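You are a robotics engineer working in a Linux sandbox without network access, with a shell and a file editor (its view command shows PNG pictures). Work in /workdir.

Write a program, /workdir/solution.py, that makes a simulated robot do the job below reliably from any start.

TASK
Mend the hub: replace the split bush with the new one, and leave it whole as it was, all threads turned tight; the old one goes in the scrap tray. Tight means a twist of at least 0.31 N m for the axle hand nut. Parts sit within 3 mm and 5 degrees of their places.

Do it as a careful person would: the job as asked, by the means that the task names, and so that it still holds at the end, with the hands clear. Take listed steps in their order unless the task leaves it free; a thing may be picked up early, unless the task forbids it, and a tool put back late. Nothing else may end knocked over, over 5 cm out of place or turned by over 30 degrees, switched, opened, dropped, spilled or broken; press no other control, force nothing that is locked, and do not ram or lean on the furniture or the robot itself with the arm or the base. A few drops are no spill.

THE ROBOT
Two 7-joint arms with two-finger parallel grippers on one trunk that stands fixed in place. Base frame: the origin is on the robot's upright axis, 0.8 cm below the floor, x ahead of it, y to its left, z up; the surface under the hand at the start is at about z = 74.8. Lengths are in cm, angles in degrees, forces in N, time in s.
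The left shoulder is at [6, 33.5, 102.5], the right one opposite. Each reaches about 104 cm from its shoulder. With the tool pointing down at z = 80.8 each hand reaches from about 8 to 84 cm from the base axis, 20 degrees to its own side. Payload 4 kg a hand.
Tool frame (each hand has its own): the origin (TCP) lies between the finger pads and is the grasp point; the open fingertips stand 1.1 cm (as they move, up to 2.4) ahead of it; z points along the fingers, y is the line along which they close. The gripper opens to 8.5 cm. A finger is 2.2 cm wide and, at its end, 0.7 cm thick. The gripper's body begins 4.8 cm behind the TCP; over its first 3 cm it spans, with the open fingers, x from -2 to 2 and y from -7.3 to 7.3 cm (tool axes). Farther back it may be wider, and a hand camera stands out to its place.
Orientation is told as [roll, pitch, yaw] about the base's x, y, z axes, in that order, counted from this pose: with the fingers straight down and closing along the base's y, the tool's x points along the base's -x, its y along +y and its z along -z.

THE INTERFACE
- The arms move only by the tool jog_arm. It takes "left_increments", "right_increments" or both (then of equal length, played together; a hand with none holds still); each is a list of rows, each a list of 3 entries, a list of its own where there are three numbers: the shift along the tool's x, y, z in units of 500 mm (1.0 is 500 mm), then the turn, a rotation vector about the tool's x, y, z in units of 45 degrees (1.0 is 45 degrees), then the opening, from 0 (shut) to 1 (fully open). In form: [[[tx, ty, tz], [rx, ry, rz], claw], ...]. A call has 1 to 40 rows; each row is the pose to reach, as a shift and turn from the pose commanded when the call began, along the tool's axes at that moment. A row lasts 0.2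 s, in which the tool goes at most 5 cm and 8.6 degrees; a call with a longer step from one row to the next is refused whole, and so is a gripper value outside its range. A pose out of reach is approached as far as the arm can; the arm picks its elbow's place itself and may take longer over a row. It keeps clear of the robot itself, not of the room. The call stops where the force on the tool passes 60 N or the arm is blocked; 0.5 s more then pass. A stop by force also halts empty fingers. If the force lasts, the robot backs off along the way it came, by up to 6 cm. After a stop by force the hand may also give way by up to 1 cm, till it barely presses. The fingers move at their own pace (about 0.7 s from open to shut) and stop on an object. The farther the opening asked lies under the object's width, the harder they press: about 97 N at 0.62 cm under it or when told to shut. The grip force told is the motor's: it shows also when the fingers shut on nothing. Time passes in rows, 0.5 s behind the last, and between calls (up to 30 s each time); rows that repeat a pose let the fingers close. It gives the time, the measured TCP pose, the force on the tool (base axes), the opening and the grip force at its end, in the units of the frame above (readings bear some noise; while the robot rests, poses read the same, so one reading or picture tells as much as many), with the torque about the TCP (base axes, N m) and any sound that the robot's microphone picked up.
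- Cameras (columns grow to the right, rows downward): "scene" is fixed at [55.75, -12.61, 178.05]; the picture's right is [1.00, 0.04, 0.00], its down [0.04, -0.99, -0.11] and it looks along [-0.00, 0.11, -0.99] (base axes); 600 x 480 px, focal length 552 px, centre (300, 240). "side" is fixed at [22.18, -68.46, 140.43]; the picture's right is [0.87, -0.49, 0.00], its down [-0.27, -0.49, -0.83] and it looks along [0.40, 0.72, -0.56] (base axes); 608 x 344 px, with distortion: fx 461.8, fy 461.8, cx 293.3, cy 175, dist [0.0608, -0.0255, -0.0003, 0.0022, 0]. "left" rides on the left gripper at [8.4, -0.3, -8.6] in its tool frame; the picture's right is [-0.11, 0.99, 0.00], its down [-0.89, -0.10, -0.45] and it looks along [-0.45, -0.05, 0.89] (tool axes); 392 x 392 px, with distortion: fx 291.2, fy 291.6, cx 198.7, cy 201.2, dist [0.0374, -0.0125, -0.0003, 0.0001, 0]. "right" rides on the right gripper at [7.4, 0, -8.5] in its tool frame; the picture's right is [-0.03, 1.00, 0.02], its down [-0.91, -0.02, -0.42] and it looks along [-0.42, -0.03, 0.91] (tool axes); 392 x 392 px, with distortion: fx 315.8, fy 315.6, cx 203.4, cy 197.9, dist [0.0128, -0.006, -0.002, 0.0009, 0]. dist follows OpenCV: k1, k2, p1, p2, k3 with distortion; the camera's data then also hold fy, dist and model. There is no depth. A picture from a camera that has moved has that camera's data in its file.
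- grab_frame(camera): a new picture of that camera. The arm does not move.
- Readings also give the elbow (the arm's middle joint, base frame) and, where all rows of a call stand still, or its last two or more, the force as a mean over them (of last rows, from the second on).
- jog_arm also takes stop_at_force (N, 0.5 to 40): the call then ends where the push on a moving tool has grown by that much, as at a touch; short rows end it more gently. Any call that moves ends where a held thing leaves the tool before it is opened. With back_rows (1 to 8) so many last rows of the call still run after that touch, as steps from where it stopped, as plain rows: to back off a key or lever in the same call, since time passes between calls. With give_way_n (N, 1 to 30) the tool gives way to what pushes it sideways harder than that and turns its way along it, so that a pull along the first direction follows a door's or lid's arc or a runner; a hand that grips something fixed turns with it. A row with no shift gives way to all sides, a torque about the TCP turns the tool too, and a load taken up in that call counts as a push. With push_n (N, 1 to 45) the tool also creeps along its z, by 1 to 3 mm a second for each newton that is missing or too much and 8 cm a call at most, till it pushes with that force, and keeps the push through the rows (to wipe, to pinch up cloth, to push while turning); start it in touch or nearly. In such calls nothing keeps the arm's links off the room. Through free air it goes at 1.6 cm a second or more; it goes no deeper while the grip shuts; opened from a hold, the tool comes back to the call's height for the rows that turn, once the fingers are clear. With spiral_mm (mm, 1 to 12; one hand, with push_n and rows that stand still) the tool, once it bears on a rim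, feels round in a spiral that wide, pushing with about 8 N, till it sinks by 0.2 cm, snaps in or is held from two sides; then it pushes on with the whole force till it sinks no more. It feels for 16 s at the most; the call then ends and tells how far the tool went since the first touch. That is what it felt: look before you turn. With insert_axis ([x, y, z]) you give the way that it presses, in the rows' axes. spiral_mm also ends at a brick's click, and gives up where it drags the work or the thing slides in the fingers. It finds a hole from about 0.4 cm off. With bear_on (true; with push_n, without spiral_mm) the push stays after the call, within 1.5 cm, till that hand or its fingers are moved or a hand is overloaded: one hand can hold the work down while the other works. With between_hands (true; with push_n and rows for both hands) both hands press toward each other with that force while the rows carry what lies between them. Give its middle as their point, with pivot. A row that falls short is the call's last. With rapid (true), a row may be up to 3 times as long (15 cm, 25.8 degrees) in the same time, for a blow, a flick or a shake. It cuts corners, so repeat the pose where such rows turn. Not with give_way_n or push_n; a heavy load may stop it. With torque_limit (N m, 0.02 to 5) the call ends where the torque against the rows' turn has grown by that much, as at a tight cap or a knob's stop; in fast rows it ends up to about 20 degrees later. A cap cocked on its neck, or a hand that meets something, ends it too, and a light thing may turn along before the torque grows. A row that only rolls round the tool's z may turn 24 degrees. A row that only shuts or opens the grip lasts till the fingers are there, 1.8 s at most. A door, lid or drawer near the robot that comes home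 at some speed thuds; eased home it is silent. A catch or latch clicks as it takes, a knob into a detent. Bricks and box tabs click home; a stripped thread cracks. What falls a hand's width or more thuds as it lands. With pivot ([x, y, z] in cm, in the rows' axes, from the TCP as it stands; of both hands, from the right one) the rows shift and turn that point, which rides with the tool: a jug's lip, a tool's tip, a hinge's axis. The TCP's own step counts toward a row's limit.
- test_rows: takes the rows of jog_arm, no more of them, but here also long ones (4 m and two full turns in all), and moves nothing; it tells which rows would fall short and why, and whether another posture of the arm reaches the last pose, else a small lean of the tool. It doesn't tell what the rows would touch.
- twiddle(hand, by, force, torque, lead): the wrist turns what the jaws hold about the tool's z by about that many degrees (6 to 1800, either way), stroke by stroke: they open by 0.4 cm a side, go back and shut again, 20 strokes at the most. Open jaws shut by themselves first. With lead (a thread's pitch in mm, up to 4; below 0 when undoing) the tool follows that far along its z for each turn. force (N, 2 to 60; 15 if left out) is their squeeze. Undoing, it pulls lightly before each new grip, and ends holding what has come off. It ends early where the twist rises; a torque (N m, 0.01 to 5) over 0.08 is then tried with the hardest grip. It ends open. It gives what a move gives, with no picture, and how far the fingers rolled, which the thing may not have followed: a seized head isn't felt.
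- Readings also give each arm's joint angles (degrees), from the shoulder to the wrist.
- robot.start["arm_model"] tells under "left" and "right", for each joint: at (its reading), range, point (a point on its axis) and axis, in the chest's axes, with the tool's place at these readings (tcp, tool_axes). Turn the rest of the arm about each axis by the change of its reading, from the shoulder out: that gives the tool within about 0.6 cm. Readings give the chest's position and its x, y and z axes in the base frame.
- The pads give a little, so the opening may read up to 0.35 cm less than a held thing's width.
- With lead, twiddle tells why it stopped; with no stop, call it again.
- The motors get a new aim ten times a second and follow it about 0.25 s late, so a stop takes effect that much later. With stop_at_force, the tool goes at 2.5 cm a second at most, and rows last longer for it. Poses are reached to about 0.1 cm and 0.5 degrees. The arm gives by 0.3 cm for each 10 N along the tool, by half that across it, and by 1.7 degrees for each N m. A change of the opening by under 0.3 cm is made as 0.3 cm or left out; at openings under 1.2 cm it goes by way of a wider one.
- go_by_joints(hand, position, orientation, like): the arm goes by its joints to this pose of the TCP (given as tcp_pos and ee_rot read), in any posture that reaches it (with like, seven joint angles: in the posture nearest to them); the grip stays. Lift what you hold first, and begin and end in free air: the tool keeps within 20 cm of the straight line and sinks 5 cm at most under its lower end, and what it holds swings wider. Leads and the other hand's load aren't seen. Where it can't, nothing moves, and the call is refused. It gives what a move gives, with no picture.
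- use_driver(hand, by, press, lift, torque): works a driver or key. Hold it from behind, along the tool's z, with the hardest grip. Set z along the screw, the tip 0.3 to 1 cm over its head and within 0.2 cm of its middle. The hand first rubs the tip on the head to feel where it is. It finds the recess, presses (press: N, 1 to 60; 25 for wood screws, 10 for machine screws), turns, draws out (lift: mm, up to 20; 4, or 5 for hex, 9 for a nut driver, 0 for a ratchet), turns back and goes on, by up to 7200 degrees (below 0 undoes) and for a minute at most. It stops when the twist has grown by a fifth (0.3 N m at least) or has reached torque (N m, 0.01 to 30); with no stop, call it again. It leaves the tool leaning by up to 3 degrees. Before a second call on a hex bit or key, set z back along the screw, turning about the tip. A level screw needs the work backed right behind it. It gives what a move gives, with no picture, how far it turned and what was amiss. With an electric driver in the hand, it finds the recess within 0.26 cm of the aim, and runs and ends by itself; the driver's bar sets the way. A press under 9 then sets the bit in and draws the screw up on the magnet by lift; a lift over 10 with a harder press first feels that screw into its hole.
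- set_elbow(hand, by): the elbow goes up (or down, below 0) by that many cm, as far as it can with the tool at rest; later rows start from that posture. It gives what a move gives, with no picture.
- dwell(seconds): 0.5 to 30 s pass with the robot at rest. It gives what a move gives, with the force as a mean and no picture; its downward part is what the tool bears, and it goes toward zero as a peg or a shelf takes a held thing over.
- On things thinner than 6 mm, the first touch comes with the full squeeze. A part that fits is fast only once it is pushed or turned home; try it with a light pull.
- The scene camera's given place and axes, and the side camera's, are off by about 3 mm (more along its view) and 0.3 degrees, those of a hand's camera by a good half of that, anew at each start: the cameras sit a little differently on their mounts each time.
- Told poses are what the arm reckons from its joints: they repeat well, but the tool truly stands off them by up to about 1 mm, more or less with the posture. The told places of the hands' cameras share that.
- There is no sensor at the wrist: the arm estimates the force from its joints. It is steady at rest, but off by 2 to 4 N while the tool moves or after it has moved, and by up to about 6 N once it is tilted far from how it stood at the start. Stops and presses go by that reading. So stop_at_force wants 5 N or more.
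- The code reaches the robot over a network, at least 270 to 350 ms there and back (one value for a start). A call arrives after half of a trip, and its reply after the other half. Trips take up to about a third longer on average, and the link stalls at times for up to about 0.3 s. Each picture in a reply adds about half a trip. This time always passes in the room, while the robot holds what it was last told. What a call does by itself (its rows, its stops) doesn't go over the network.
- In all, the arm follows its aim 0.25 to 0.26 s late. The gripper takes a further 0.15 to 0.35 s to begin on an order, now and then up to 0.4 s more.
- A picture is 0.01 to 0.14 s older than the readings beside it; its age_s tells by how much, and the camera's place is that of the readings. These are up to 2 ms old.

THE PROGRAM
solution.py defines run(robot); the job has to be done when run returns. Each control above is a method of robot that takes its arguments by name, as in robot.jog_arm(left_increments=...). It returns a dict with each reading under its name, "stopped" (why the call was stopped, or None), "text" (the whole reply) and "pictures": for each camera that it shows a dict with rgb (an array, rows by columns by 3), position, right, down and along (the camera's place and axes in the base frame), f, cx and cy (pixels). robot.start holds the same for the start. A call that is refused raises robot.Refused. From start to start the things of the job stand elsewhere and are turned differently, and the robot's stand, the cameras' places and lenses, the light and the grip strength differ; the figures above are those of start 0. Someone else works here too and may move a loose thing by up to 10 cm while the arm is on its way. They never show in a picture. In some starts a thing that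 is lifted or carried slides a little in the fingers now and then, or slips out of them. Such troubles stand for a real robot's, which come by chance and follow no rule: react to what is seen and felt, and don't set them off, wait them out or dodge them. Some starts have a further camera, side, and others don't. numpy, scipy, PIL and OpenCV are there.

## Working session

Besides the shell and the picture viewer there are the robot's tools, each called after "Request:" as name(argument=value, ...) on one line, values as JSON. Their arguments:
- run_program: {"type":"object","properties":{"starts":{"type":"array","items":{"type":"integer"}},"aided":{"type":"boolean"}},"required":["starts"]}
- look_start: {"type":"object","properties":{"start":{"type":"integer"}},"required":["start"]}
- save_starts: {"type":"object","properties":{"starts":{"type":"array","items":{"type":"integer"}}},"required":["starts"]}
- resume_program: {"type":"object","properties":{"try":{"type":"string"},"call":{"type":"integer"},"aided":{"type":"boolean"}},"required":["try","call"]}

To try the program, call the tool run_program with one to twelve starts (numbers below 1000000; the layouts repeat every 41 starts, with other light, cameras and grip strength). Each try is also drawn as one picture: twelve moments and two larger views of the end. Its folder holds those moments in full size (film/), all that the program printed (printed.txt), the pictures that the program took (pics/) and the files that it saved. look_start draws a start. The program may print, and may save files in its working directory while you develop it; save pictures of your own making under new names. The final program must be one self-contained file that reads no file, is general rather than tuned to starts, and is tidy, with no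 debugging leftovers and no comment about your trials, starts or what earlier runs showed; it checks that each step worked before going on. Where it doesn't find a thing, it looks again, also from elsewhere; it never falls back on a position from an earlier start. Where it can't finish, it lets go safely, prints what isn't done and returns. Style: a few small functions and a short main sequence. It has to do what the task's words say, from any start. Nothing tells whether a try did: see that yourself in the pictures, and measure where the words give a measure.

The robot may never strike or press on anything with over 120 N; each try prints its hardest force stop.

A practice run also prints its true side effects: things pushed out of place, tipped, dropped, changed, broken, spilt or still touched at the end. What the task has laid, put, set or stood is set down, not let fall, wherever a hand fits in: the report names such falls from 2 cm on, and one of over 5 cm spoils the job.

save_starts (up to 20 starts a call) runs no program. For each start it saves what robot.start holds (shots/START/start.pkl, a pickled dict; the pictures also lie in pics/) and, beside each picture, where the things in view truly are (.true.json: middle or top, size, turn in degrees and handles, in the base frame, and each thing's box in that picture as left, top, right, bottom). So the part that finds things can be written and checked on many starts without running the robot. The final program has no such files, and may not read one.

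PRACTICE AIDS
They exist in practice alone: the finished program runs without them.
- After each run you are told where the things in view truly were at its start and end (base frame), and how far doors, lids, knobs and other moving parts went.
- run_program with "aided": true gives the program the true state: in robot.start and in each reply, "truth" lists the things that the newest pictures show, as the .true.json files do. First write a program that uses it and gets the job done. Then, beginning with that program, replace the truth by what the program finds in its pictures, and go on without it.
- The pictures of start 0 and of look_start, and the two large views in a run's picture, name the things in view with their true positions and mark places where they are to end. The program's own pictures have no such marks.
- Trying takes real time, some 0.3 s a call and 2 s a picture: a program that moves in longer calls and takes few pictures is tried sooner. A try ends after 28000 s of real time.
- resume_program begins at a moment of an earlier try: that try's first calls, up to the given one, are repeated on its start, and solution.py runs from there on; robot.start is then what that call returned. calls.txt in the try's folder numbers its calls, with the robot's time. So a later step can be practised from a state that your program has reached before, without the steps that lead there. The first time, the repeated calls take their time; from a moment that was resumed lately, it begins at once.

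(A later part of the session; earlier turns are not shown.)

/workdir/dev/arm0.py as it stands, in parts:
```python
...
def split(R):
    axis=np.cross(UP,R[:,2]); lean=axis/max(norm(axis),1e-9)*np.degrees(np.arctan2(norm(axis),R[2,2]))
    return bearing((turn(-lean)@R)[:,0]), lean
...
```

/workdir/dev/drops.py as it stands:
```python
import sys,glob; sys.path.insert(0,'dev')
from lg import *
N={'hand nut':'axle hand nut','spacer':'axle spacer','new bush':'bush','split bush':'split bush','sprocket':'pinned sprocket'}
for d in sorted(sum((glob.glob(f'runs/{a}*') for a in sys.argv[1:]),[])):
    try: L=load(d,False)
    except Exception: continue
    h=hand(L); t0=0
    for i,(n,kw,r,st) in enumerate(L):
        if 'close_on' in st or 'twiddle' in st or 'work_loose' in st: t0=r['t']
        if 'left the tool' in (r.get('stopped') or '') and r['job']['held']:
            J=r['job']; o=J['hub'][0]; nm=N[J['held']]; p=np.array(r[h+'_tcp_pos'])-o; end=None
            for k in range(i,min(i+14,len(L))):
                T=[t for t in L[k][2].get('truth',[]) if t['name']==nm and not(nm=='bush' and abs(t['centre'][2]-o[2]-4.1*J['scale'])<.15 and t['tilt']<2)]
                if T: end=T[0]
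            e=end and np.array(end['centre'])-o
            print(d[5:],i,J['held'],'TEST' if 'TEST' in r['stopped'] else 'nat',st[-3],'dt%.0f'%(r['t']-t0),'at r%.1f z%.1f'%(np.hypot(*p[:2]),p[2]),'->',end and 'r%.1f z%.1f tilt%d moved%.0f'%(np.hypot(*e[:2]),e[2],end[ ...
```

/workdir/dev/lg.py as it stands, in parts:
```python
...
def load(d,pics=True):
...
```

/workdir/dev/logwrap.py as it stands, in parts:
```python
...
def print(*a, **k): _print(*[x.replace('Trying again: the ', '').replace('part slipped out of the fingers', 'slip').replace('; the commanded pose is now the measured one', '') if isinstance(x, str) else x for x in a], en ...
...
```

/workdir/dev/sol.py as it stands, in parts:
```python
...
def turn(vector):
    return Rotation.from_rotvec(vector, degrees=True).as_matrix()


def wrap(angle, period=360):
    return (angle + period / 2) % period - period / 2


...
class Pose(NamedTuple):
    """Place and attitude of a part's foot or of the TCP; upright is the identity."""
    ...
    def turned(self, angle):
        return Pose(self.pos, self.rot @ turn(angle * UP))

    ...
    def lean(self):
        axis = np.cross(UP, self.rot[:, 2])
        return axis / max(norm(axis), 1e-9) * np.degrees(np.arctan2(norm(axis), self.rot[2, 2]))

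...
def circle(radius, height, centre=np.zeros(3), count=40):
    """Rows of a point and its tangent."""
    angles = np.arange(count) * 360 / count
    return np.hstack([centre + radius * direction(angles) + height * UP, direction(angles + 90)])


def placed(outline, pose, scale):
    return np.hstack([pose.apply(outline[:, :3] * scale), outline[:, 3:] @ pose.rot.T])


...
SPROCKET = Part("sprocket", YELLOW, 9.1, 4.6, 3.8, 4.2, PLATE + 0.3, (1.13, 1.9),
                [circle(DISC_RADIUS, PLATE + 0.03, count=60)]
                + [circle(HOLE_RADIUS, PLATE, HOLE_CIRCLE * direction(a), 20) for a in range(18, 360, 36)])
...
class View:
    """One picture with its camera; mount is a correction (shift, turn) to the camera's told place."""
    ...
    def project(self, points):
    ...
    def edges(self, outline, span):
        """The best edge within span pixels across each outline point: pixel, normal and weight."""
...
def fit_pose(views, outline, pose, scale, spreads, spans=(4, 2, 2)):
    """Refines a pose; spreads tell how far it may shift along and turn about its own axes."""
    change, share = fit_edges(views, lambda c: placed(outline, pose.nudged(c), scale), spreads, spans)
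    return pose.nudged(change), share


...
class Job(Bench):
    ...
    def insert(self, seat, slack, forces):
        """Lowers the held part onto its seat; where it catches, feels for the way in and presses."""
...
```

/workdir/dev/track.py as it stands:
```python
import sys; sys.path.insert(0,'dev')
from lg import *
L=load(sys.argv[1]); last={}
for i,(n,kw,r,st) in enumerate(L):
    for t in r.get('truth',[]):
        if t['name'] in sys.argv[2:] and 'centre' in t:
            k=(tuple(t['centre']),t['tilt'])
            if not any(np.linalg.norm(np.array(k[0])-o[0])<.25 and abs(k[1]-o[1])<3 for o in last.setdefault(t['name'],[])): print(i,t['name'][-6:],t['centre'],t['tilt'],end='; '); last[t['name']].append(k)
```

```bash
cd /workdir && python3 dev/lg.py 029_start60 180 205 | cut -c1-150; python3 dev/lg.py 029_start55 278 330 | cut -c1-170; python3 dev/drops.py 029
```

```text
== 029_start60 right scale 1.051 table 74.25
180 612 fit>release>go>follow 74.3,-12.1,86.11 R 0.6,-0.3,-57.6 F -2.3,-1.5,-2.2 w 4.03  
181 fit>plumb PIC ri 74.25,-12.13,77.27 ln 0,0 sh 0.73
182 614 let_go>go_aside>rise>go>follow 74.24,-12.19,94.39 R 4.7,-1.3,-57.5 F -1.7,-3.2,-3 w 4.03  
183 620 d_by>let_go>go_aside>go>follow 25.9,-46.01,108.11 R 0,-0.3,147.7 F -2.1,-1.9,-1.7 w 4.03  
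184 622 stand_by>unwind 25.87,-46,108.13 R 0,-0.3,147.9 F -0.2,-2.2,-0.9 w 4.03  
185 626 earch>look_at>travel>go>follow 61.7,-31.37,108.18 R 0,-0.2,-178 F -0.4,-1.2,-1.7 w 4.03  
186 _up>close_looks>search>look_at PIC ri -0.39,-0.39,-3.1 ln 0.1,0 sh 1.0
187 631 oks>hover>open_for>set_opening 61.67,-31.41,108.22 R 0,-0.1,-178 F -0.2,-1.3,-1.8 w 6.64  
188 633 e_looks>hover>travel>go>follow 61.13,-31.16,108.27 R -0.1,40,-177.9 F -2.1,-2.7,-0.1 w 6.64  
189 634 >close_looks>hover>lower_elbow by=30 61.16,-31.15,108.26 R -0.1,39.9,-177.9 F -2.2,-2.6,0 w 6.64  
190 639 >close_looks>hover>lower_elbow by=-12 61.22,-31.17,108.27 R 0.1,40,-177.5 F -2,-2.9,-1.4 w 6.64  
191 641 e_looks>hover>travel>go>follow 61.13,-31.13,94.32 R -0.4,40.1,-177.9 F -1.4,-2.4,-1.1 w 6.64  
192 646 looks>hover>travel>feel>follow 61.12,-31.22,84.14 R 0,39.9,-178 F -2.1,-3.8,-0.3 w 6.64  
193 fit>pick_up>close_looks PIC ri 61.6,-31.15,73.65 ln 0.8,0.1 sh 0.44
194 651 places>go_aside>rise>go>follow 61.1,-31.23,94.38 R -0.1,40,-178.1 F -1.2,-4.3,-2.7 w 6.64  
195 655 kely_places>go_aside>go>follow 26.06,-46.25,108.09 R 0.2,0.3,148 F -2.2,-2.5,-0.5 w 6.64  
196 ose_looks>search>likely_places PIC sc
197 ose_looks>search>likely_places PIC si
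198 660 earch>look_at>travel>go>follow 61.98,-31.38,108.12 R -0.2,-0.1,-178.2 F -2.5,1.2,-2 w 6.64  
199 _up>close_looks>search>look_at PIC ri 0.14,0.51,-3.16 ln 15.7,-8.9 sh 1.0
200 666 e_looks>hover>travel>go>follow 61,-31.15,108.33 R -0.1,39.7,-177.7 F -0.2,-3.2,-1.3 w 6.64  
201 668 >close_looks>hover>lower_elbow by=30 61.07,-31.15,108.34 R -0.1,39.9,-177.5 F -0.2,-2,-0.8 w 6.64  
202 672 >close_looks>hover>lower_elbow by=-12 61.06,-31.18,108.26 R -0.3,39.6,-177.7 F 0.9,-4.5,-1.2 w 6.64  
203 674 e_looks>hover>travel>go>follow 61.02,-31.19,94.32 R 0,39.9,-177.6 F -0.1,-4.4,-2.2 w 6.64  
204 679 looks>hover>travel>feel>follow 61.04,-31.09,84.08 R 0.1,39.9,-177.6 F -1.1,-3.3,-1.6 w 6.64  
205 fit>pick_up>close_looks PIC ri 61.51,-31.25,73.99 ln 0,0.3 sh 0.55
== 029_start55 left scale 0.967 table 74.13
278 821 fit>pick_up>lift>go>follow 44.91,0.63,81.31 R 0,39.8,139.9 F 0.3,-1.8,-5.6 w 4.16  
279 823 it>pick_up>lift>rise>go>follow 44.85,0.61,83.93 R 0.2,40.2,140 F -0.1,-1.1,-5.1 w 4.07  
280 829 fit>insert>carry>follow 62.86,14.05,92.64 R -0.4,39.6,167.3 F -1.8,-1.5,-4.6 w 4.05  
281 830 fit>insert>carry>go>follow 62.76,13.98,92.54 R 0.2,39.8,168.1 F -0.5,-0.1,-3.9 w 4.05  
282 fit>insert>held_pose>plumb PIC le 63.35,13.85,86.48 ln -0.5,-1.3 sh 0.35
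283 832 fit>insert>go>follow 62.94,14.04,92.59 R -0.1,38.6,168.4 F -1,-0.2,-4.2 w 4.05  
284 836 fit>insert>feel>follow 62.96,14,86.03 R -0.4,38.2,168.5 F 0.5,-1.5,-3.5 w 4.05  
285 fit>insert>held_pose>plumb PIC le 63.41,13.94,79.94 ln 0.1,-0.4 sh 0.38
286 838 fit>insert>go>follow 62.97,14.03,85.99 R 0.2,37.9,168.8 F -0.1,-2.9,-3.5 w 4.05  
287 839 fit>insert>go>follow 62.99,14.04,85.82 R 0.1,37.7,168.8 F -1.3,-2.1,-3.6 w 4.05  
288 840 fit>insert>go>follow 62.93,13.99,85.95 R -0.3,38.2,168.5 F 0.4,-0.8,-3.9 w 4.05  
289 842 fit>insert>feel>follow 62.97,14,85.55 R -0.3,38.1,168.5 F -0.2,-1.3,-1.2 w 4.05 the force on the tool changed by as much as w 
290 fit>insert>held_pose>plumb PIC le 63.38,13.94,79.35 ln -0.1,-0.2 sh 0.42
291 860 fit>insert>press>push push=12 spir=3 63.03,14,85.52 R -0.4,36.7,168.2 F 0.4,-2.9,2 w 4.05   the left tool went since the first touch: [0.07, 0.0, 0.0]
292 861 fit>insert>press 63.03,14,85.52 R -0.4,36.7,168.2 F 0.1,-2.8,2 w 4.05  
293 fit>insert>held_pose>plumb PIC le 63.34,13.97,79.4 ln 0.1,1 sh 0.37
294 875 fit>insert>press>push push=30 spir=3 63,13.94,85.45 R -0.8,36.5,168.2 F 0.4,-1.3,-1.8 w 4.05 it sank and bears again, or is held from two   the left tool went sin
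295 877 fit>insert>press 63,13.92,85.45 R -1,36.5,168.1 F -0.2,-0.4,-2.9 w 4.05  
296 fit>insert>held_pose>plumb PIC le 63.32,13.93,79.37 ln 0.6,0.6 sh 0.33
297 888 fit>insert>press>push push=45 spir=3 62.94,14.02,82.86 R 0.8,42.9,172 F 0,-1.2,-5.6 w 4.05 it sank and bears again, or is held from two   the left tool went since
298 889 fit>insert>press 62.94,13.99,82.97 R 0.8,43.1,171.9 F -1.1,-1,-5.2 w 4.05  
299 fit>insert>held_pose>plumb PIC le 63.9,13.78,77.7 ln -1.6,-4.8 sh 0.17 the sprocket is not seen where it should be
300 891 stand_by 62.95,13.99,82.96 R 0.8,43.1,171.9 F -1.1,-1.1,-5.2 w 4.05  
301 894 stand_by>lift>go>follow 62.98,13.97,84.93 R 0.8,43.1,171.9 F -1.3,0.4,-6 w 4.05  
302 896 stand_by>lift>rise>go>follow 62.94,13.92,93.36 R 0.8,43.1,171.9 F -0.7,-0.6,-4.7 w 4.05  
303 stand_by>free_spot>room PIC sc
304 903 _by>park>set_down>carry>follow 45.05,0.54,84.64 R -0.5,37.2,139.3 F 0.7,-2.3,-4.5 w 4.05  
305 904 >park>set_down>carry>go>follow 45.12,0.44,84.76 R -0.5,37.2,139.3 F -0.9,-1.8,-4.9 w 4.05  
306 910 d_by>park>set_down>feel>follow 45.12,0.38,79.31 R -0.5,37.5,139.2 F 0.7,-1.5,-2.3 w 4.05 the force on the tool changed by as much as w 
307 912 n>release>open_for>set_opening 45.1,0.46,79.31 R -0.5,37.5,139.2 F 0.1,-2,0.2 w 6.31  
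308 913 ark>set_down>release>go>follow 45.1,0.45,84.35 R -0.5,37.5,139.3 F -0.5,-2.3,-1 w 6.31  
309 915 let_go>go_aside>rise>go>follow 45.04,0.39,93.24 R -0.5,37.5,139.3 F -1,-1.3,-0.2 w 6.31  
310 920 d_by>let_go>go_aside>go>follow 25.83,54.66,108.11 R -0.1,-0.1,-132.8 F 2.2,-4.2,-0.3 w 6.31  
311 927 stand_by>unwind 25.79,54.67,108.14 R -0.4,-0.2,-132.9 F 1.6,-2.7,-0.5 w 6.31  
312 932 earch>look_at>travel>go>follow 45.57,0.1,108.28 R -0.1,0.1,139.7 F 1.5,-0.8,-0.1 w 6.31  
313 _up>close_looks>search>look_at PIC le -0,-0.16,-1.82 ln -0.1,0.2 sh 1.0
314 938 e_looks>hover>travel>go>follow 44.65,1.05,108.18 R 0.3,40.1,139.8 F -1.1,-0.9,0.2 w 6.31  
315 939 >close_looks>hover>lower_elbow by=30 44.65,1.01,108.15 R 0.3,40,139.8 F -1.1,-1,0.1 w 6.31  
316 944 >close_looks>hover>lower_elbow by=-12 44.67,0.94,108.17 R 0.4,40.1,139.9 F 0.1,-0.3,-0.6 w 6.31  
317 946 e_looks>hover>travel>go>follow 44.54,0.93,93.19 R 0.1,39.8,139.6 F -0.3,-1.1,1.4 w 6.31  
318 951 looks>hover>travel>feel>follow 44.68,0.92,83.78 R 0.1,39.8,139.6 F 0,-1,1.8 w 6.31  
319 fit>pick_up>close_looks PIC le 45.16,0.37,74.15 ln 0,-0 sh 0.85
320 953 fit>pick_up>close_on>go>follow 44.6,0.79,82.29 R 0.4,40.3,139.8 F 0.4,-1.9,1.4 w 6.31  
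321 955 t>pick_up>close_on>feel>follow 44.69,0.81,79.36 R 0.1,39.8,139.6 F -1,-2.6,1.9 w 6.31  
322 957 t>pick_up>close_on>set_opening 44.68,0.8,79.37 R 0.2,39.8,139.6 F -1.3,-2.1,1 w 4.05  
323 fit>pick_up>plumb PIC le 45.19,0.38,74.13 ln -0.1,-0.2 sh 0.7
324 960 fit>pick_up>lift>go>follow 44.69,0.8,81.35 R 0.1,39.8,139.6 F 0,-1.5,-5.7 w 4.05  
325 961 it>pick_up>lift>rise>go>follow 44.64,0.8,83.94 R 0.1,39.9,139.6 F 0.7,-1.7,-1 w 2.79 the held thing left the tool; the commanded p 
326 963 stand_by 44.63,0.8,83.94 R 0,39.9,139.6 F 0.8,-1.8,-1.1 w 0.0  
327 965 stand_by>let_go>set_opening 44.63,0.8,83.93 R 0,39.8,139.6 F 0.9,-1.8,-1.1 w 1.28  
328 966 let_go>go_aside>rise>go>follow 44.61,0.82,93.29 R 0,39.8,139.6 F 0.7,-2.4,-1.7 w 1.28  
329 971 d_by>let_go>go_aside>go>follow 25.98,54.8,107.88 R 0.1,0,-132.7 F 0.9,-2.8,-1.1 w 1.28  
330 979 stand_by>unwind 25.95,54.81,107.88 R 0.1,-0.1,-132.9 F 1.3,-1.8,-1.8 w 1.28  
029_start55 63 hand nut nat feel dt15 at r21.1 z4.2 -> r22.6 z0.8 tilt0 moved2
029_start55 141 sprocket nat go dt5 at r0.7 z18.6 -> r0.2 z5.9 tilt0 moved1
029_start55 190 split bush nat work_loose dt0 at r4.0 z7.7 -> r4.0 z4.0 tilt0 moved0
029_start55 325 sprocket nat go dt4 at r22.9 z9.8 -> r22.8 z2.2 tilt0 moved1
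029_start57 172 new bush nat carry dt9 at r9.6 z12.4 -> r16.7 z1.3 tilt180 moved10
029_start59 226 spacer nat carry dt6 at r15.1 z7.0 -> r17.0 z0.6 tilt0 moved2
029_start63 65 spacer nat carry dt12 at r32.7 z7.1 -> r33.1 z0.6 tilt0 moved1
```

```bash
cd /workdir && cat > dev/e19.py <<'E'
import sys; sys.path.insert(0,'dev')
from lg import *
from sol import *
T=[]
for a in sys.argv[1:]:
    d,ii=a.split(':'); L=load(d)
    for i in map(int,ii.split(',')):
        n,kw,r,st=L[i]; J=r['job']; v=View(r['pictures'][kw['camera']],J['mount'])
        N=[x for x in r['notes'] if 'share' in x]
        print(i,N[:2],[(t['centre'],t['yaw'],t['tilt']) for t in r['truth'] if 'sprocket' in t['name']], J['mount'].round(2), J['places'].get('sprocket',[0])[0])
        b=N[1] if 'close_looks' in st[-2:] or st[-2]=='close_looks' else max(N,key=lambda x:x['share'])
        p=Pose(np.array(b['pos']),turn(b['lean']+[0])).turned(b['yaw'])
        im=cv2.resize(v.data['rgb'][...,::-1],None,fx=1.5,fy=1.5)
        for q in v.project(placed(SPROCKET.outline,p,J['scale'])[:,:3]): cv2.circle(im,tuple(((q+.5)*1.5).astype(int).tolist()),1,(255,0,255),-1)
        T.append(im)
T+=[T[0]*0]*(-len(T)%2); cv2.imwrite('pics/m.png',np.vstack([np.hstack(T[k:k+2]) for k in range(0,len(T),2)]))
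E
python3 dev/e19.py 029_start60:186,193 029_start55:285,299
```

```text
186 [{'pos': [-0.39, -0.39, -3.1], 'lean': [0.1, 0.0], 'yaw': 19.7, 'share': 1.0}, {'pos': [-0.39, -1.33, -2.83], 'lean': [-17.8, 0.0], 'yaw': 19.7, 'share': 1.0}] [([61.7, -31.1, 76.6], -106.0, 0)] [-0.09  0.12 -0.09 -0.16  0.05  0.05] [ 61.63355305 -31.28116952  74.25286441]
193 [{'pos': [61.6, -31.18, 73.71], 'lean': [0.6, -0.6], 'yaw': 19.5, 'share': 0.42}, {'pos': [61.5, -31.26, 74.25], 'lean': [0.0, 0.0], 'yaw': 19.7, 'share': 0.32}] [([61.7, -31.1, 76.6], -106.0, 0)] [-0.09  0.12 -0.09 -0.16  0.05  0.05] [ 61.79868708 -31.14940444  74.21940084]
285 [{'pos': [63.39, 13.96, 78.61], 'lean': [-0.8, 0.9], 'yaw': 49.0, 'share': 0.13}, {'pos': [63.39, 13.96, 78.98], 'lean': [-0.9, 1.2], 'yaw': 48.7, 'share': 0.15}] [([63.4, 13.8, 82.0], -83.0, 1)] [ 0.02  0.07 -0.03  0.11 -0.02 -0.02] [45.30873281  0.21984226 74.05719527]
299 [{'pos': [63.91, 13.77, 75.57], 'lean': [-1.8, -5.9], 'yaw': 52.3, 'share': 0.11}, {'pos': [63.9, 13.77, 75.88], 'lean': [-2.4, -6.7], 'yaw': 52.8, 'share': 0.11}] [([63.4, 13.7, 80.4], -81.0, 0)] [ 0.02  0.07 -0.03  0.11 -0.02 -0.02] [45.30873281  0.21984226 74.05719527]
```

View /workdir/pics/m.png

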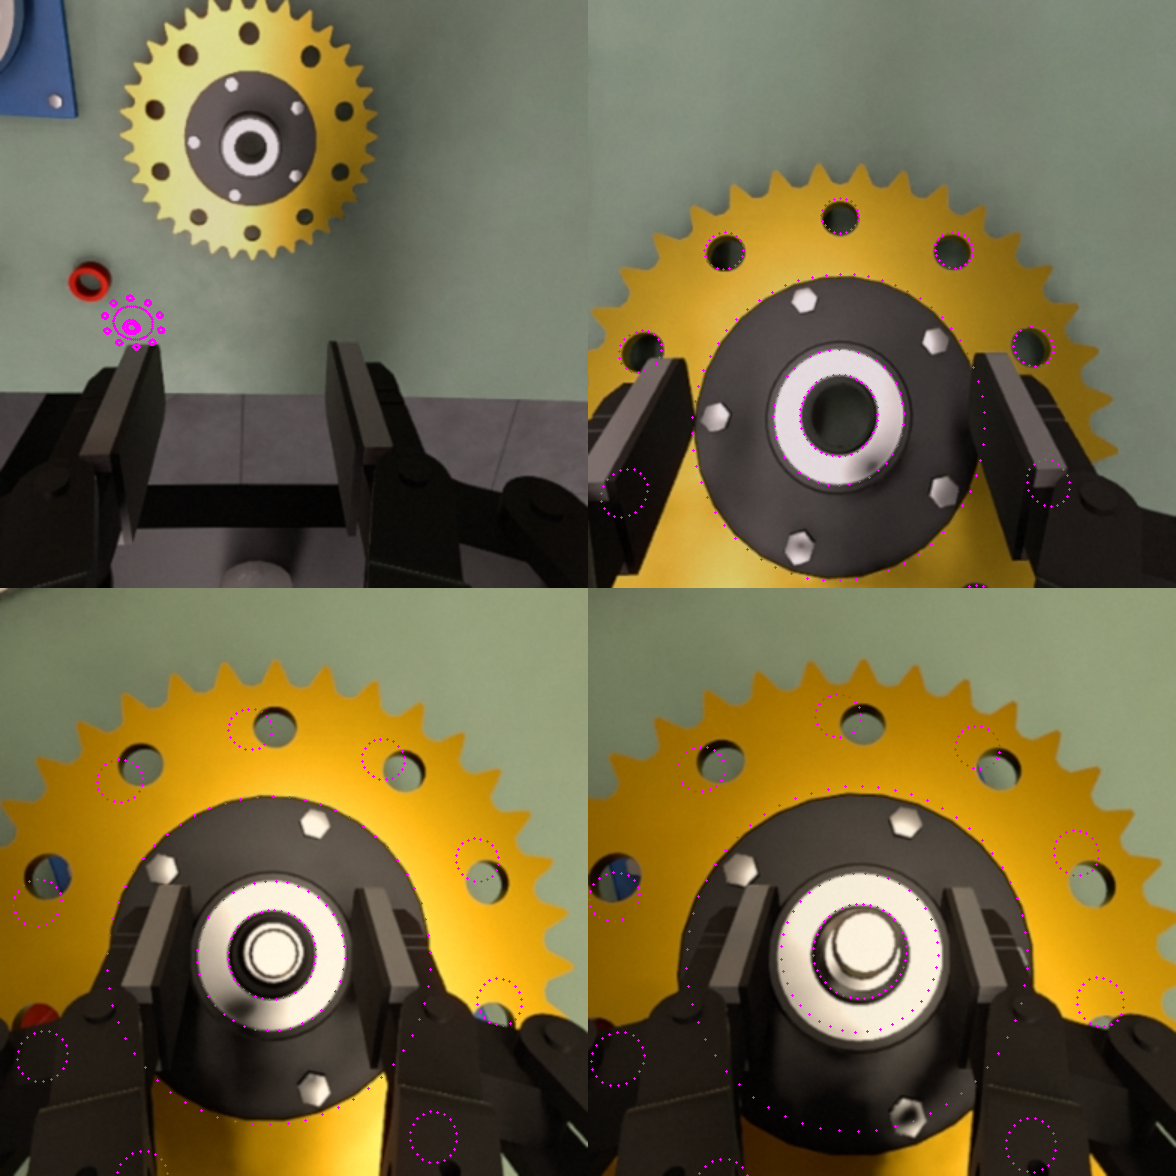

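```bash
cd /workdir && cat > dev/e20.py <<'E'
import sys,glob; sys.path.insert(0,'dev')
from lg import *
from sol import *
for d in sorted(glob.glob('runs/02[89]_*')):
    L=load(d,False); J=L[-1][2]['job']; T={t['name']:t for t in L[0][2]['truth']}
    s=(T['axle spacer']['centre'][2]-T['bush']['centre'][2])/7.8
    o=[]
    for i,(n,kw,r,st) in enumerate(L):
        if kw.get('camera') in('left','right') and 'close_looks' in st and 'search' not in st and r['job']['opening']>6.0:
            N=[x for x in r['notes'] if 'share' in x]; o.append('dz %.2f sh %.2f/%.2f'%(N[0]['pos'][2]-J['table'],N[0]['share'],N[1]['share']))
    print(d[14:],'scale %.3f true~%.3f'%(J['scale'],s),T['pinned sprocket']['size'],J['mount'].round(2),*o[:1])
L=load('029_start55',False)
for i in range(270,300):
    r=L[i][2]; N=[x for x in r.get('notes',[]) if 'share' in x]; t=[t for t in r.get('truth',[]) if 'sprocket' in t['name']]
    b=max(N,key=lambda x:x['share']) if N else None
    print(i,r['left_ee_rot'][2],t and t[0]['yaw'],b and (round(wrap(b['yaw']-t[0]['yaw']-90,72),1),b['share']),end=' | ')
E
python3 dev/e20.py
```

```text
41 scale 0.992 true~1.000 [18.1, 18.2, 4.6] [ 0.12  0.13 -0.06  0.04  0.01 -0.03] dz -0.03 sh 0.84/0.76
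42 scale 1.023 true~1.026 [18.4, 18.6, 4.7] [ 0.01 -0.22 -0.19  0.07 -0.09 -0.06] dz -0.02 sh 0.86/0.77
43 scale 0.941 true~0.949 [17.0, 17.1, 4.3] [ 0.06  0.24  0.15 -0.02 -0.11 -0.09] dz 0.02 sh 0.74/0.84
44 scale 0.967 true~0.974 [17.6, 17.7, 4.5] [-0.3   0.08 -0.08  0.1  -0.1  -0.02] dz -0.03 sh 0.93/0.86
45 scale 0.938 true~0.936 [17.0, 17.1, 4.3] [ 0.02 -0.05  0.06 -0.13 -0.    0.  ] dz -0.01 sh 0.89/0.85
46 scale 1.020 true~1.013 [18.5, 18.6, 4.7] [ 0.04  0.07 -0.23  0.02 -0.04 -0.02] dz -0.02 sh 0.90/0.80
47 scale 0.986 true~0.987 [17.9, 18.0, 4.5] [-0.02  0.13 -0.23  0.03  0.09  0.06] dz -0.02 sh 0.92/0.83
48 scale 1.080 true~1.077 [19.5, 19.6, 5.0] [-0.06  0.28 -0.18  0.09  0.13  0.04] dz -0.21 sh 0.60/0.64
49 scale 0.934 true~0.936 [17.0, 17.1, 4.3] [ 0.07  0.1  -0.27  0.09 -0.04 -0.03] dz 0.09 sh 0.76/0.70
50 scale 1.025 true~1.026 [18.5, 18.6, 4.7] [ 0.08 -0.16  0.07 -0.13 -0.04 -0.04] dz -0.03 sh 0.80/0.63
51 scale 1.073 true~1.077 [19.6, 19.7, 5.0] [ 0.27 -0.11 -0.18  0.1   0.14  0.02] dz -0.03 sh 0.74/0.72
52 scale 1.047 true~1.038 [19.0, 19.1, 4.8] [ 0.04 -0.1  -0.2   0.1   0.08  0.04] dz -0.06 sh 0.79/0.83
53 scale 0.998 true~1.013 [18.2, 18.3, 4.6] [ 0.23 -0.07 -0.34 -0.02  0.08  0.  ] dz -0.05 sh 0.91/0.83
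54 scale 0.990 true~0.987 [18.0, 18.1, 4.6] [ 0.03  0.04 -0.19 -0.01  0.11  0.03] dz -0.03 sh 0.93/0.87
55 scale 0.967 true~0.962 [17.5, 17.6, 4.4] [ 0.02  0.07 -0.03  0.11 -0.02 -0.02] dz 3.69 sh 0.90/0.84
56 scale 0.997 true~1.000 [18.0, 18.1, 4.6] [-0.1   0.02  0.09 -0.02 -0.05 -0.01] dz -0.04 sh 0.85/0.85
57 scale 1.078 true~1.090 [19.6, 19.7, 5.0] [ 0.13 -0.09 -0.11  0.01 -0.12 -0.08] dz 0.01 sh 0.75/0.80
58 scale 1.069 true~1.077 [19.4, 19.5, 4.9] [-0.09  0.08  0.1   0.04 -0.09 -0.02] dz 0.02 sh 0.83/0.65
59 scale 1.018 true~1.026 [18.5, 18.6, 4.7] [ 0.15 -0.08 -0.01  0.01  0.04 -0.  ] dz -0.04 sh 0.83/0.78
60 scale 1.051 true~1.038 [19.0, 19.1, 4.8] [-0.09  0.12 -0.09 -0.16  0.05  0.05] dz -0.54 sh 0.42/0.32
61 scale 0.926 true~0.923 [16.8, 16.9, 4.3] [-0.   -0.14 -0.25  0.02 -0.1  -0.04] dz -0.02 sh 0.60/0.75
62 scale 0.991 true~0.987 [17.9, 18.0, 4.5] [-0.04  0.02 -0.11 -0.09 -0.06 -0.01] dz -0.12 sh 0.69/0.71
63 scale 0.925 true~0.923 [16.8, 16.9, 4.3] [-0.13  0.1  -0.17  0.08  0.02  0.04] dz 0.04 sh 0.53/0.76
64 scale 0.986 true~0.987 [17.9, 18.0, 4.5] [-0.04  0.16 -0.01 -0.06  0.18  0.08] dz 0.01 sh 0.82/0.82
270 139.7 -105.0 None | 271 139.5 -105.0 None | 272 139.5 -105.0 None | 273 139.5 -105.0 (-36.0, 0.91) | 274 139.5 -105.0 None | 275 139.5 -105.0 None | 276 139.8 -105.0 None | 277 139.8 -105.0 (35.9, 0.73) | 278 139.9 -105.0 None | 279 140.0 -109.0 None | 280 167.3 -85.0 None | 281 168.1 -84.0 None | 282 168.1 -84.0 (-29.7, 0.35) | 283 168.4 -84.0 None | 284 168.5 -83.0 None | 285 168.5 -83.0 (-30.0, 0.38) | 286 168.8 -83.0 None | 287 168.8 -83.0 None | 288 168.5 -83.0 None | 289 168.5 -83.0 None | 290 168.5 -83.0 (-29.8, 0.42) | 291 168.2 -84.0 None | 292 168.2 -84.0 None | 293 168.2 -84.0 (-29.4, 0.37) | 294 168.2 -83.0 None | 295 168.1 -83.0 None | 296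 168.1 -83.0 (-30.0, 0.33) | 297 172.0 -81.0 None | 298 171.9 -81.0 None | 299 171.9 -81.0 (-29.5, 0.17) | 
```

```bash
cd /workdir && cat > dev/e21.py <<'E'
import sys; sys.path.insert(0,'dev')
from lg import *
from sol import *
L=load('029_start60'); J=L[193][2]['job']; sc=J['scale']
far=View(L[186][2]['pictures']['right'],J['mount']); rough=Pose(*J['places']['sprocket'])
p0,s=fit_pose([far],SPROCKET.outline,rough,sc,[.5,.5,.5,7,7,7]); print('far',p0.pos.round(2),p0.lean.round(1),round(p0.yaw,1),round(s,2))
for i in (193,205):
    v=View(L[i][2]['pictures']['right'],J['mount']); print(v.data.get('age_s'),v.eye.round(2))
    px,nm,w=v.edges(placed(SPROCKET.outline,p0,sc),8); m=((px-v.project(placed(SPROCKET.outline,p0,sc)[:,:3]))*nm).sum(1)
    for name,a,b in (('r1.13',0,40),('r1.9',40,80),('disc',80,140)): print(name,m[a:b:(b-a)//10].round(1))
    for spans in ((4,2,2),(10,6,4,2,2),(10,8,6,6,4,4,2,2,2)):
        p,s=fit_pose([v],SPROCKET.outline,p0,sc,[.5,.5,.5,7,7,7],spans); print(spans,p.pos.round(2),p.lean.round(1),round(p.yaw,1),round(s,2))
im=cv2.resize(v.data['rgb'][...,::-1],None,fx=3,fy=3,interpolation=cv2.INTER_CUBIC)
for q in v.project(placed(SPROCKET.outline,p0,sc)[:,:3]): cv2.circle(im,tuple(((q+.5)*3).astype(int).tolist()),1,(255,0,255),-1)
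cv2.imwrite('pics/m.png',im[330:1176,60:960])
E
python3 dev/e21.py
```

```text
far [ 61.8  -31.15  74.22] [ 0.1  0.  -0. ] 19.7 1.0
0.015 [ 61.64 -31.6   95.29]
r1.13 [ 7.   5.8  3.4 -0.9 -5.4 -7.  -5.2 -1.1  3.1  5.7]
r1.9 [ 6.6  5.8  3.  -1.4 -5.2 -6.9 -5.  -1.4  2.9  5.8]
disc [ 6.8  6.2  1.6 -0.7  2.4 -6.3  1.3  8.1  3.3  5.7]
(4, 2, 2) [ 61.48 -31.25  73.99] [-0.   0.4  0. ] 19.7 0.48
(10, 6, 4, 2, 2) [ 61.48 -31.25  74.  ] [ 0.1  0.3 -0. ] 19.8 0.69
(10, 8, 6, 6, 4, 4, 2, 2, 2) [ 61.48 -31.25  74.  ] [ 0.1  0.3 -0. ] 19.7 0.7
0.042 [ 61.56 -31.48  95.26]
r1.13 [ 6.2  5.9  3.1 -0.6 -5.1 -6.7 -5.1 -1.4  2.6  5.4]
r1.9 [ 6.4  5.6  3.  -1.  -4.9 -6.6 -4.8 -1.4  2.5  5.4]
disc [ 6.7  6.  -0.3 -0.6  2.5 -6.   1.4 -1.2  3.2  5.6]
(4, 2, 2) [ 61.5  -31.26  74.01] [ 0.1  0.3 -0. ] 19.8 0.69
(10, 6, 4, 2, 2) [ 61.5  -31.26  74.01] [ 0.   0.3 -0. ] 19.8 0.7
(10, 8, 6, 6, 4, 4, 2, 2, 2) [ 61.5  -31.26  74.01] [ 0.   0.3 -0. ] 19.8 0.7
```

View /workdir/pics/m.png

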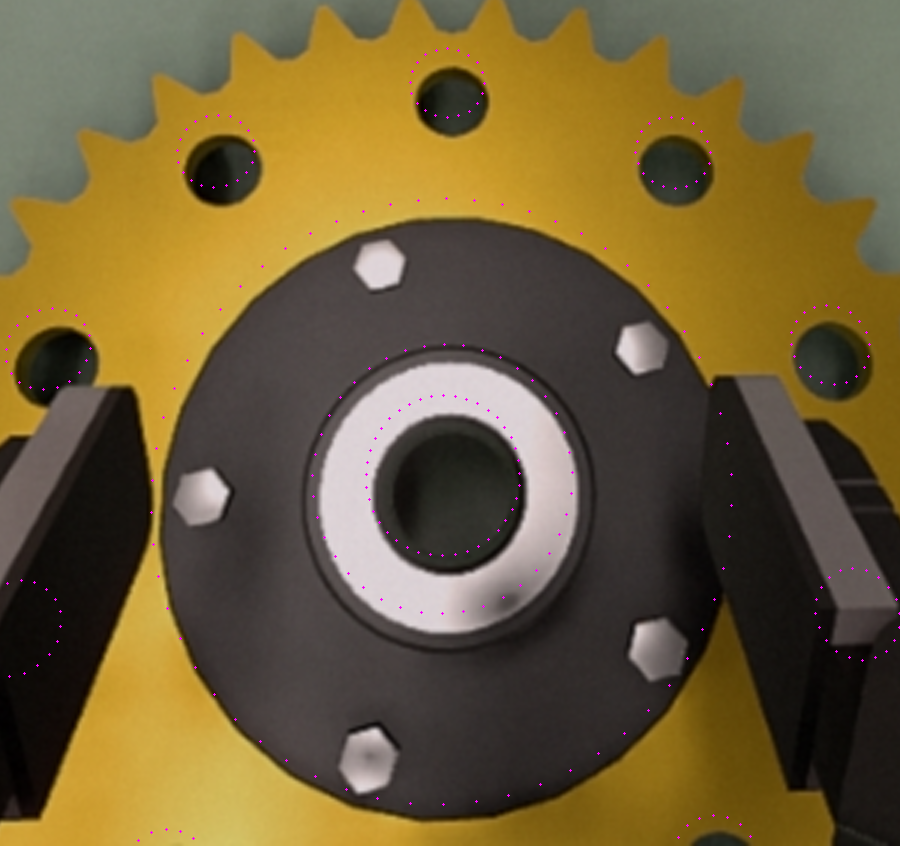

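```bash
cd /workdir && cat > dev/e22.py <<'E'
import sys,glob,collections; sys.path.insert(0,'dev')
from lg import *
S=collections.defaultdict(list)
for d in sorted(sum((glob.glob('runs/%s_*'%a) for a in sys.argv[1:]),[])):
    L=load(d,False)
    for i,(n,kw,r,st) in enumerate(L):
        N=[x for x in r.get('notes',[]) if 'share' in x]
        if not N or 'search' in st or 'look_at' in st and 'find_split_bush' not in st: continue
        J=r['job']; st=[s for s in st if s not in('persist','picture','first')]
        w=J['opening']; what=J['held'] or min((('sprocket',4.2,2.2),('hand nut',4.1,1.3),('spacer',3.1,1.3),('bush',2.6,1.3)),key=lambda p:abs(p[1]*J['scale']+p[2]-w))[0]
        sh=N[min(1,len(N)-1)]['share'] if st[-1].endswith('_looks') else max(x['share'] for x in N)
        S[(what,'>'.join(st[-2:]))].append((sh,d[14:]+':%d'%i))
for k,v in sorted(S.items()):
    v.sort(); print(k,len(v),'med',v[len(v)//2][0],'low',*['%.2f@%s'%x for x in v[:5]])
E
python3 dev/e22.py 028 029
```

```text
('bush', 'fit>plumb') 24 med 0.76 low 0.55@41:171 0.55@51:190 0.58@63:179 0.65@49:173 0.68@57:208
('bush', 'pick_up>close_looks') 29 med 0.88 low 0.00@42:160 0.01@42:155 0.21@42:164 0.47@57:186 0.66@57:165
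('hand nut', 'fit>plumb') 23 med 0.96 low 0.86@51:284 0.88@53:261 0.89@48:271 0.89@57:302 0.89@59:291
('hand nut', 'held_pose>plumb') 69 med 0.94 low 0.74@41:290 0.78@41:296 0.78@42:281 0.78@51:281 0.80@57:299
('hand nut', 'nut_on_axle>plumb') 172 med 0.93 low 0.63@57:329 0.71@51:36 0.75@53:289 0.77@55:449 0.78@51:63
('hand nut', 'pick_up>close_looks') 30 med 0.95 low 0.00@41:243 0.03@55:84 0.04@41:248 0.04@55:79 0.12@41:268
('hand nut', 'pick_up>plumb') 24 med 0.94 low 0.69@41:285 0.79@57:286 0.85@51:270 0.85@53:246 0.87@48:255
('new bush', 'held_pose>plumb') 76 med 0.79 low 0.65@59:166 0.66@50:170 0.67@60:172 0.68@54:163 0.69@41:162
('new bush', 'pick_up>plumb') 25 med 0.82 low 0.74@41:154 0.74@46:182 0.75@48:160 0.77@55:239 0.78@52:159
('spacer', 'fit>plumb') 23 med 0.79 low 0.63@57:270 0.64@55:391 0.72@51:254 0.72@53:230 0.74@42:260
('spacer', 'held_pose>plumb') 70 med 0.8 low 0.43@51:251 0.47@41:228 0.55@59:258 0.56@57:267 0.58@53:227
('spacer', 'pick_up>close_looks') 27 med 0.86 low 0.04@54:211 0.06@54:216 0.55@50:218 0.62@57:252 0.68@52:220
('spacer', 'pick_up>plumb') 25 med 0.8 low 0.54@51:238 0.56@41:217 0.57@57:256 0.62@53:214 0.67@63:230
('split bush', 'pick_up>plumb') 1 med 0.85 low 0.85@55:211
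('sprocket', 'find_split_bush>look_at') 24 med 0.71 low 0.57@51:131 0.58@57:127 0.59@64:111 0.63@41:114 0.64@58:132
('sprocket', 'fit>plumb') 23 med 0.82 low 0.63@50:206 0.65@48:207 0.67@58:226 0.71@62:228 0.72@63:214
('sprocket', 'held_pose>plumb') 78 med 0.71 low 0.17@55:299 0.21@43:117 0.31@42:218 0.33@55:296 0.35@42:221
('sprocket', 'pick_up>close_looks') 35 med 0.77 low 0.31@60:214 0.31@60:267 0.32@60:193 0.32@60:205 0.32@60:223
('sprocket', 'pick_up>plumb') 27 med 0.7 low 0.61@41:187 0.63@58:212 0.64@48:193 0.64@62:214 0.66@50:192
```

```bash
cd /workdir && python3 dev/track.py 028_start42 bush | tr ';' '\n' | grep -v "79\.[01]\]" | head -5 | tr '\n' ';'; echo; python3 dev/track.py 028_start41 "axle hand nut" | tr ';' '\n' | awk '$1>60 && $1<290' | tr '\n' ';'; echo;  python3 dev/track.py 029_start54 "axle spacer" | tr ';' '\n' | awk '$1>60 && $1<240' | tr '\n' ';'; echo; python3 dev/lg.py 028_start41 232 285 | grep -v "opening\|PIC sc\|rise" | cut -c1-95; python3 dev/lg.py 028_start42 144 182 | grep -v "opening\|PIC sc\|rise" | cut -c1-95;
```

```text
0 bush [73.8, 36.6, 76.2] 0; 154 bush [69.7, 41.9, 76.2] 0; 155 bush [68.0, 44.1, 76.2] 0; 181 bush [68.0, 44.1, 78.2] 0; 182 bush [68.1, 44.1, 80.7] 0;
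 61 nd nut [55.5, -8.0, 91.0] 0; 62 nd nut [37.9, -10.1, 80.1] 0; 64 nd nut [38.1, -10.2, 75.7] 0; 242 nd nut [38.2, -0.5, 75.7] 0; 286 nd nut [38.2, -0.5, 77.6] 0; 287 nd nut [38.2, -0.5, 80.2] 0; 288 nd nut [55.4, -7.9, 89.2] 0;
 77 spacer [67.7, -5.4, 85.3] 0; 78 spacer [67.7, -5.4, 88.3] 0; 79 spacer [64.1, -22.5, 79.5] 0; 81 spacer [64.2, -22.5, 74.9] 0; 210 spacer [66.0, -29.2, 74.9] 0; 211 spacer [66.5, -30.8, 74.9] 0; 233 spacer [66.6, -30.8, 77.0] 0; 234 spacer [66.6, -30.8, 79.4] 0;
== 028_start41 right scale 0.992 table 74.87
233 680 d_by>let_go>go_aside>go>follow 26.05,-49.2,107.89 R -0.3,-0.2,142.4 F -2.4,-0.5,2.1 w 4
234 682 stand_by>unwind 26.05,-49.19,107.89 R -0.2,-0.3,142.5 F -2,-1.9,2 w 4.4  
235 686 earch>look_at>travel>go>follow 38.22,-10.14,108.93 R 0.2,0.1,155.7 F 0.1,-0.1,0.2 w 4.4
236 _up>close_looks>search>look_at PIC ri
237 691 earch>look_at>travel>go>follow 38.27,-10.12,108.82 R 0.2,0.3,-84.4 F -0.2,-0.6,1.2 w 4.
238 _up>close_looks>search>look_at PIC ri
241 699 e_looks>hover>travel>go>follow 38.01,-10.11,94.29 R -0.1,-0.2,-143.8 F -1,-1,-1.4 w 5.4
242 705 looks>hover>travel>feel>follow 38.12,-10.15,81.68 R -0.1,-0.2,-144.2 F 0.6,-0.9,1.4 w 5
243 fit>pick_up>close_looks PIC ri 38.13,-10.11,74.74 ln 0,0 sh 0.51
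246 717 e_looks>hover>travel>go>follow 38.07,-10.13,94.2 R 0.2,0.2,-99.3 F 0,-1.5,0.9 w 5.41  
247 723 looks>hover>travel>feel>follow 38.06,-10.11,81.94 R -0.2,-0.2,-99.3 F 0,0.8,1.9 w 5.41 
248 fit>pick_up>close_looks PIC ri 38.13,-10.11,74.74 ln 0,0 sh 0.53
250 734 kely_places>go_aside>go>follow 26.1,-49.09,107.94 R -0.1,-0.3,142.5 F 1.3,-0.2,1.5 w 5.
252 ose_looks>search>likely_places PIC si
253 741 earch>look_at>travel>go>follow 57.96,10.18,108.69 R -8,4.9,159.5 F -1.2,-0.6,2.3 w 5.41
254 _up>close_looks>search>look_at PIC ri
255 746 earch>look_at>travel>go>follow 57.97,10.17,108.87 R 8.4,4.9,-79.7 F -0.5,-0.7,2.2 w 5.4
256 _up>close_looks>search>look_at PIC ri
258 753 e_looks>hover>travel>go>follow 51.45,-0.47,94.42 R -0.1,0,-114 F 0.3,-1.9,1.3 w 5.41  
259 758 looks>hover>travel>feel>follow 51.51,-0.45,84.87 R 0,-0.1,-114.4 F 0.9,-0.2,1.2 w 5.41 
260 fit>pick_up>close_looks PIC ri 51.83,0.02,78.93 ln 1.4,-21.1 sh 0.4
262 770 earch>look_at>travel>go>follow 58.47,-6.38,108.83 R -36.5,19,141 F -0.2,1.3,0.3 w 5.41 
263 _up>close_looks>search>look_at PIC ri
264 775 earch>look_at>travel>go>follow 58.46,-6.44,108.85 R 36.9,19.2,-86.5 F -0.8,-1.2,0.5 w 5
265 _up>close_looks>search>look_at PIC ri
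266 783 e_looks>hover>travel>go>follow 76.6,3.53,94.28 R 0.4,19.1,-152.4 F -1.7,-0.3,1.7 w 5.41
267 789 looks>hover>travel>feel>follow 76.56,3.67,82.3 R 0.1,14.3,-152.2 F -2.8,-0.3,3.9 w 5.41
268 fit>pick_up>close_looks PIC ri 78.7,3.61,75.99 ln -6.9,-75.6 sh 0.93
270 800 earch>look_at>travel>go>follow 58.4,-35.27,108.75 R -26.4,14,114.8 F -1.1,0.3,0.2 w 5.4
271 _up>close_looks>search>look_at PIC ri
272 805 earch>look_at>travel>go>follow 58.5,-35.18,108.84 R 26,13.9,-118.7 F -2.3,0.2,1.6 w 5.4
273 _up>close_looks>search>look_at PIC ri
274 814 earch>look_at>travel>go>follow 50.12,-1.28,108.85 R 0.2,-0.1,155.9 F 0.8,-1.1,2 w 5.41 
275 _up>close_looks>search>look_at PIC ri
276 819 earch>look_at>travel>go>follow 50.19,-1.4,108.98 R 0.3,0,-84 F 0.6,-2.1,0.9 w 5.41  
277 _up>close_looks>search>look_at PIC ri
279 824 e_looks>hover>travel>go>follow 38.18,-0.3,94.27 R -0.2,-0.2,-134.6 F 0.6,-0.7,1.3 w 5.4
280 830 looks>hover>travel>feel>follow 38.24,-0.47,81.73 R 0.1,0.1,-134.6 F 0.8,0.7,2.3 w 5.41 
281 fit>pick_up>close_looks PIC ri 38.27,-0.42,74.87 ln 0,0 sh 0.93
282 832 fit>pick_up>close_on>go>follow 38.3,-0.39,80.29 R 0.1,0.1,-134.6 F 0.3,-2,1.9 w 5.41  
283 835 t>pick_up>close_on>feel>follow 38.3,-0.39,77.32 R -0.3,-0.2,-134.5 F -0.4,-1.5,1.8 w 5.
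285 fit>pick_up>plumb PIC ri 38.26,-0.42,74.87 ln -0,-0 sh 0.69
== 028_start42 left scale 1.023 table 74.95
144 535 stand_by>unwind 26.08,55.05,107.87 R 0.4,-0.2,-131.5 F 1.5,-0.4,0.8 w 3.99  
145 537 kely_places>go_aside>go>follow 25.97,55.03,107.97 R 0,0.1,-131 F 1.4,-0.7,2.5 w 3.99  
147 ose_looks>search>likely_places PIC si
148 543 earch>look_at>travel>go>follow 71.2,36.39,109.02 R -3.4,2.3,123 F -3.4,-0.7,1 w 3.99  
149 _up>close_looks>search>look_at PIC le
150 548 earch>look_at>travel>go>follow 71.3,36.63,108.87 R 3.5,2.3,-116.3 F -2.4,-1.4,1.3 w 3.9
151 _up>close_looks>search>look_at PIC le
153 553 e_looks>hover>travel>go>follow 73.73,36.55,94.79 R 0.3,0.1,-146.8 F -2.6,0.3,0.8 w 3.99
154 559 looks>hover>travel>feel>follow 73.64,36.73,83.52 R -0.2,0.2,-146.8 F -2.4,-1.3,-1.3 w 3
155 fit>pick_up>close_looks PIC le 73.7,36.72,74.92 ln 0,0 sh 0.46
158 569 e_looks>hover>travel>go>follow 73.65,36.64,94.63 R -0.1,-0.1,-101.5 F -1,-0.2,0.7 w 3.9
159 574 looks>hover>travel>feel>follow 73.72,36.66,83.7 R -0.1,-0.1,-101.6 F -1.5,-0.9,2.2 w 3.
160 fit>pick_up>close_looks PIC le 73.71,36.72,74.92 ln 0,0 sh 0.48
163 583 e_looks>hover>travel>go>follow 72.27,22.7,94.76 R -0.1,0,-158.9 F 0.2,1.1,0.9 w 3.99  
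164 fit>pick_up>close_looks PIC le 69.83,23.87,87.57 ln 32.1,66.9 sh 0.44
165 590 earch>look_at>travel>go>follow 71.43,36.57,108.93 R -30.7,16.5,118.9 F -1.8,-0.7,1.6 w 
166 _up>close_looks>search>look_at PIC le
167 595 earch>look_at>travel>go>follow 71.48,36.5,108.93 R 31.1,16.4,-111.9 F -1,0.3,1.2 w 3.99
168 _up>close_looks>search>look_at PIC le
169 606 earch>look_at>travel>go>follow 71.35,35.77,108.86 R -4.6,2.5,122.3 F -1.1,-0.3,-0.9 w 3
170 _up>close_looks>search>look_at PIC le
171 611 earch>look_at>travel>go>follow 71.49,35.83,109.04 R 4.2,2.8,-116.9 F -1.2,-1.8,0.4 w 3.
172 _up>close_looks>search>look_at PIC le
174 617 e_looks>hover>travel>go>follow 67.88,44.15,94.69 R 0.4,-0.2,-169.4 F -1.2,-1.9,1.9 w 3.
175 623 looks>hover>travel>feel>follow 67.85,44.33,82.89 R -0.1,-0.2,-169.4 F -1,0.9,1.8 w 3.99
176 fit>pick_up>close_looks PIC le 67.97,44.13,74.95 ln 0,0 sh 0.93
177 625 fit>pick_up>close_on>go>follow 68.01,44.06,81.88 R -0.1,0.2,-169.4 F -0.8,-0.5,0.9 w 3.
178 627 t>pick_up>close_on>feel>follow 67.92,44.14,78.85 R -0.1,0.2,-169.4 F -1.4,0,2.6 w 3.99 
180 fit>pick_up>plumb PIC le 67.95,44.13,74.95 ln -0,-0 sh 0.91
181 632 fit>pick_up>lift>go>follow 67.95,44.13,80.9 R -0.1,0.2,-169.4 F -0.1,1.2,-0.6 w 2.62  
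```

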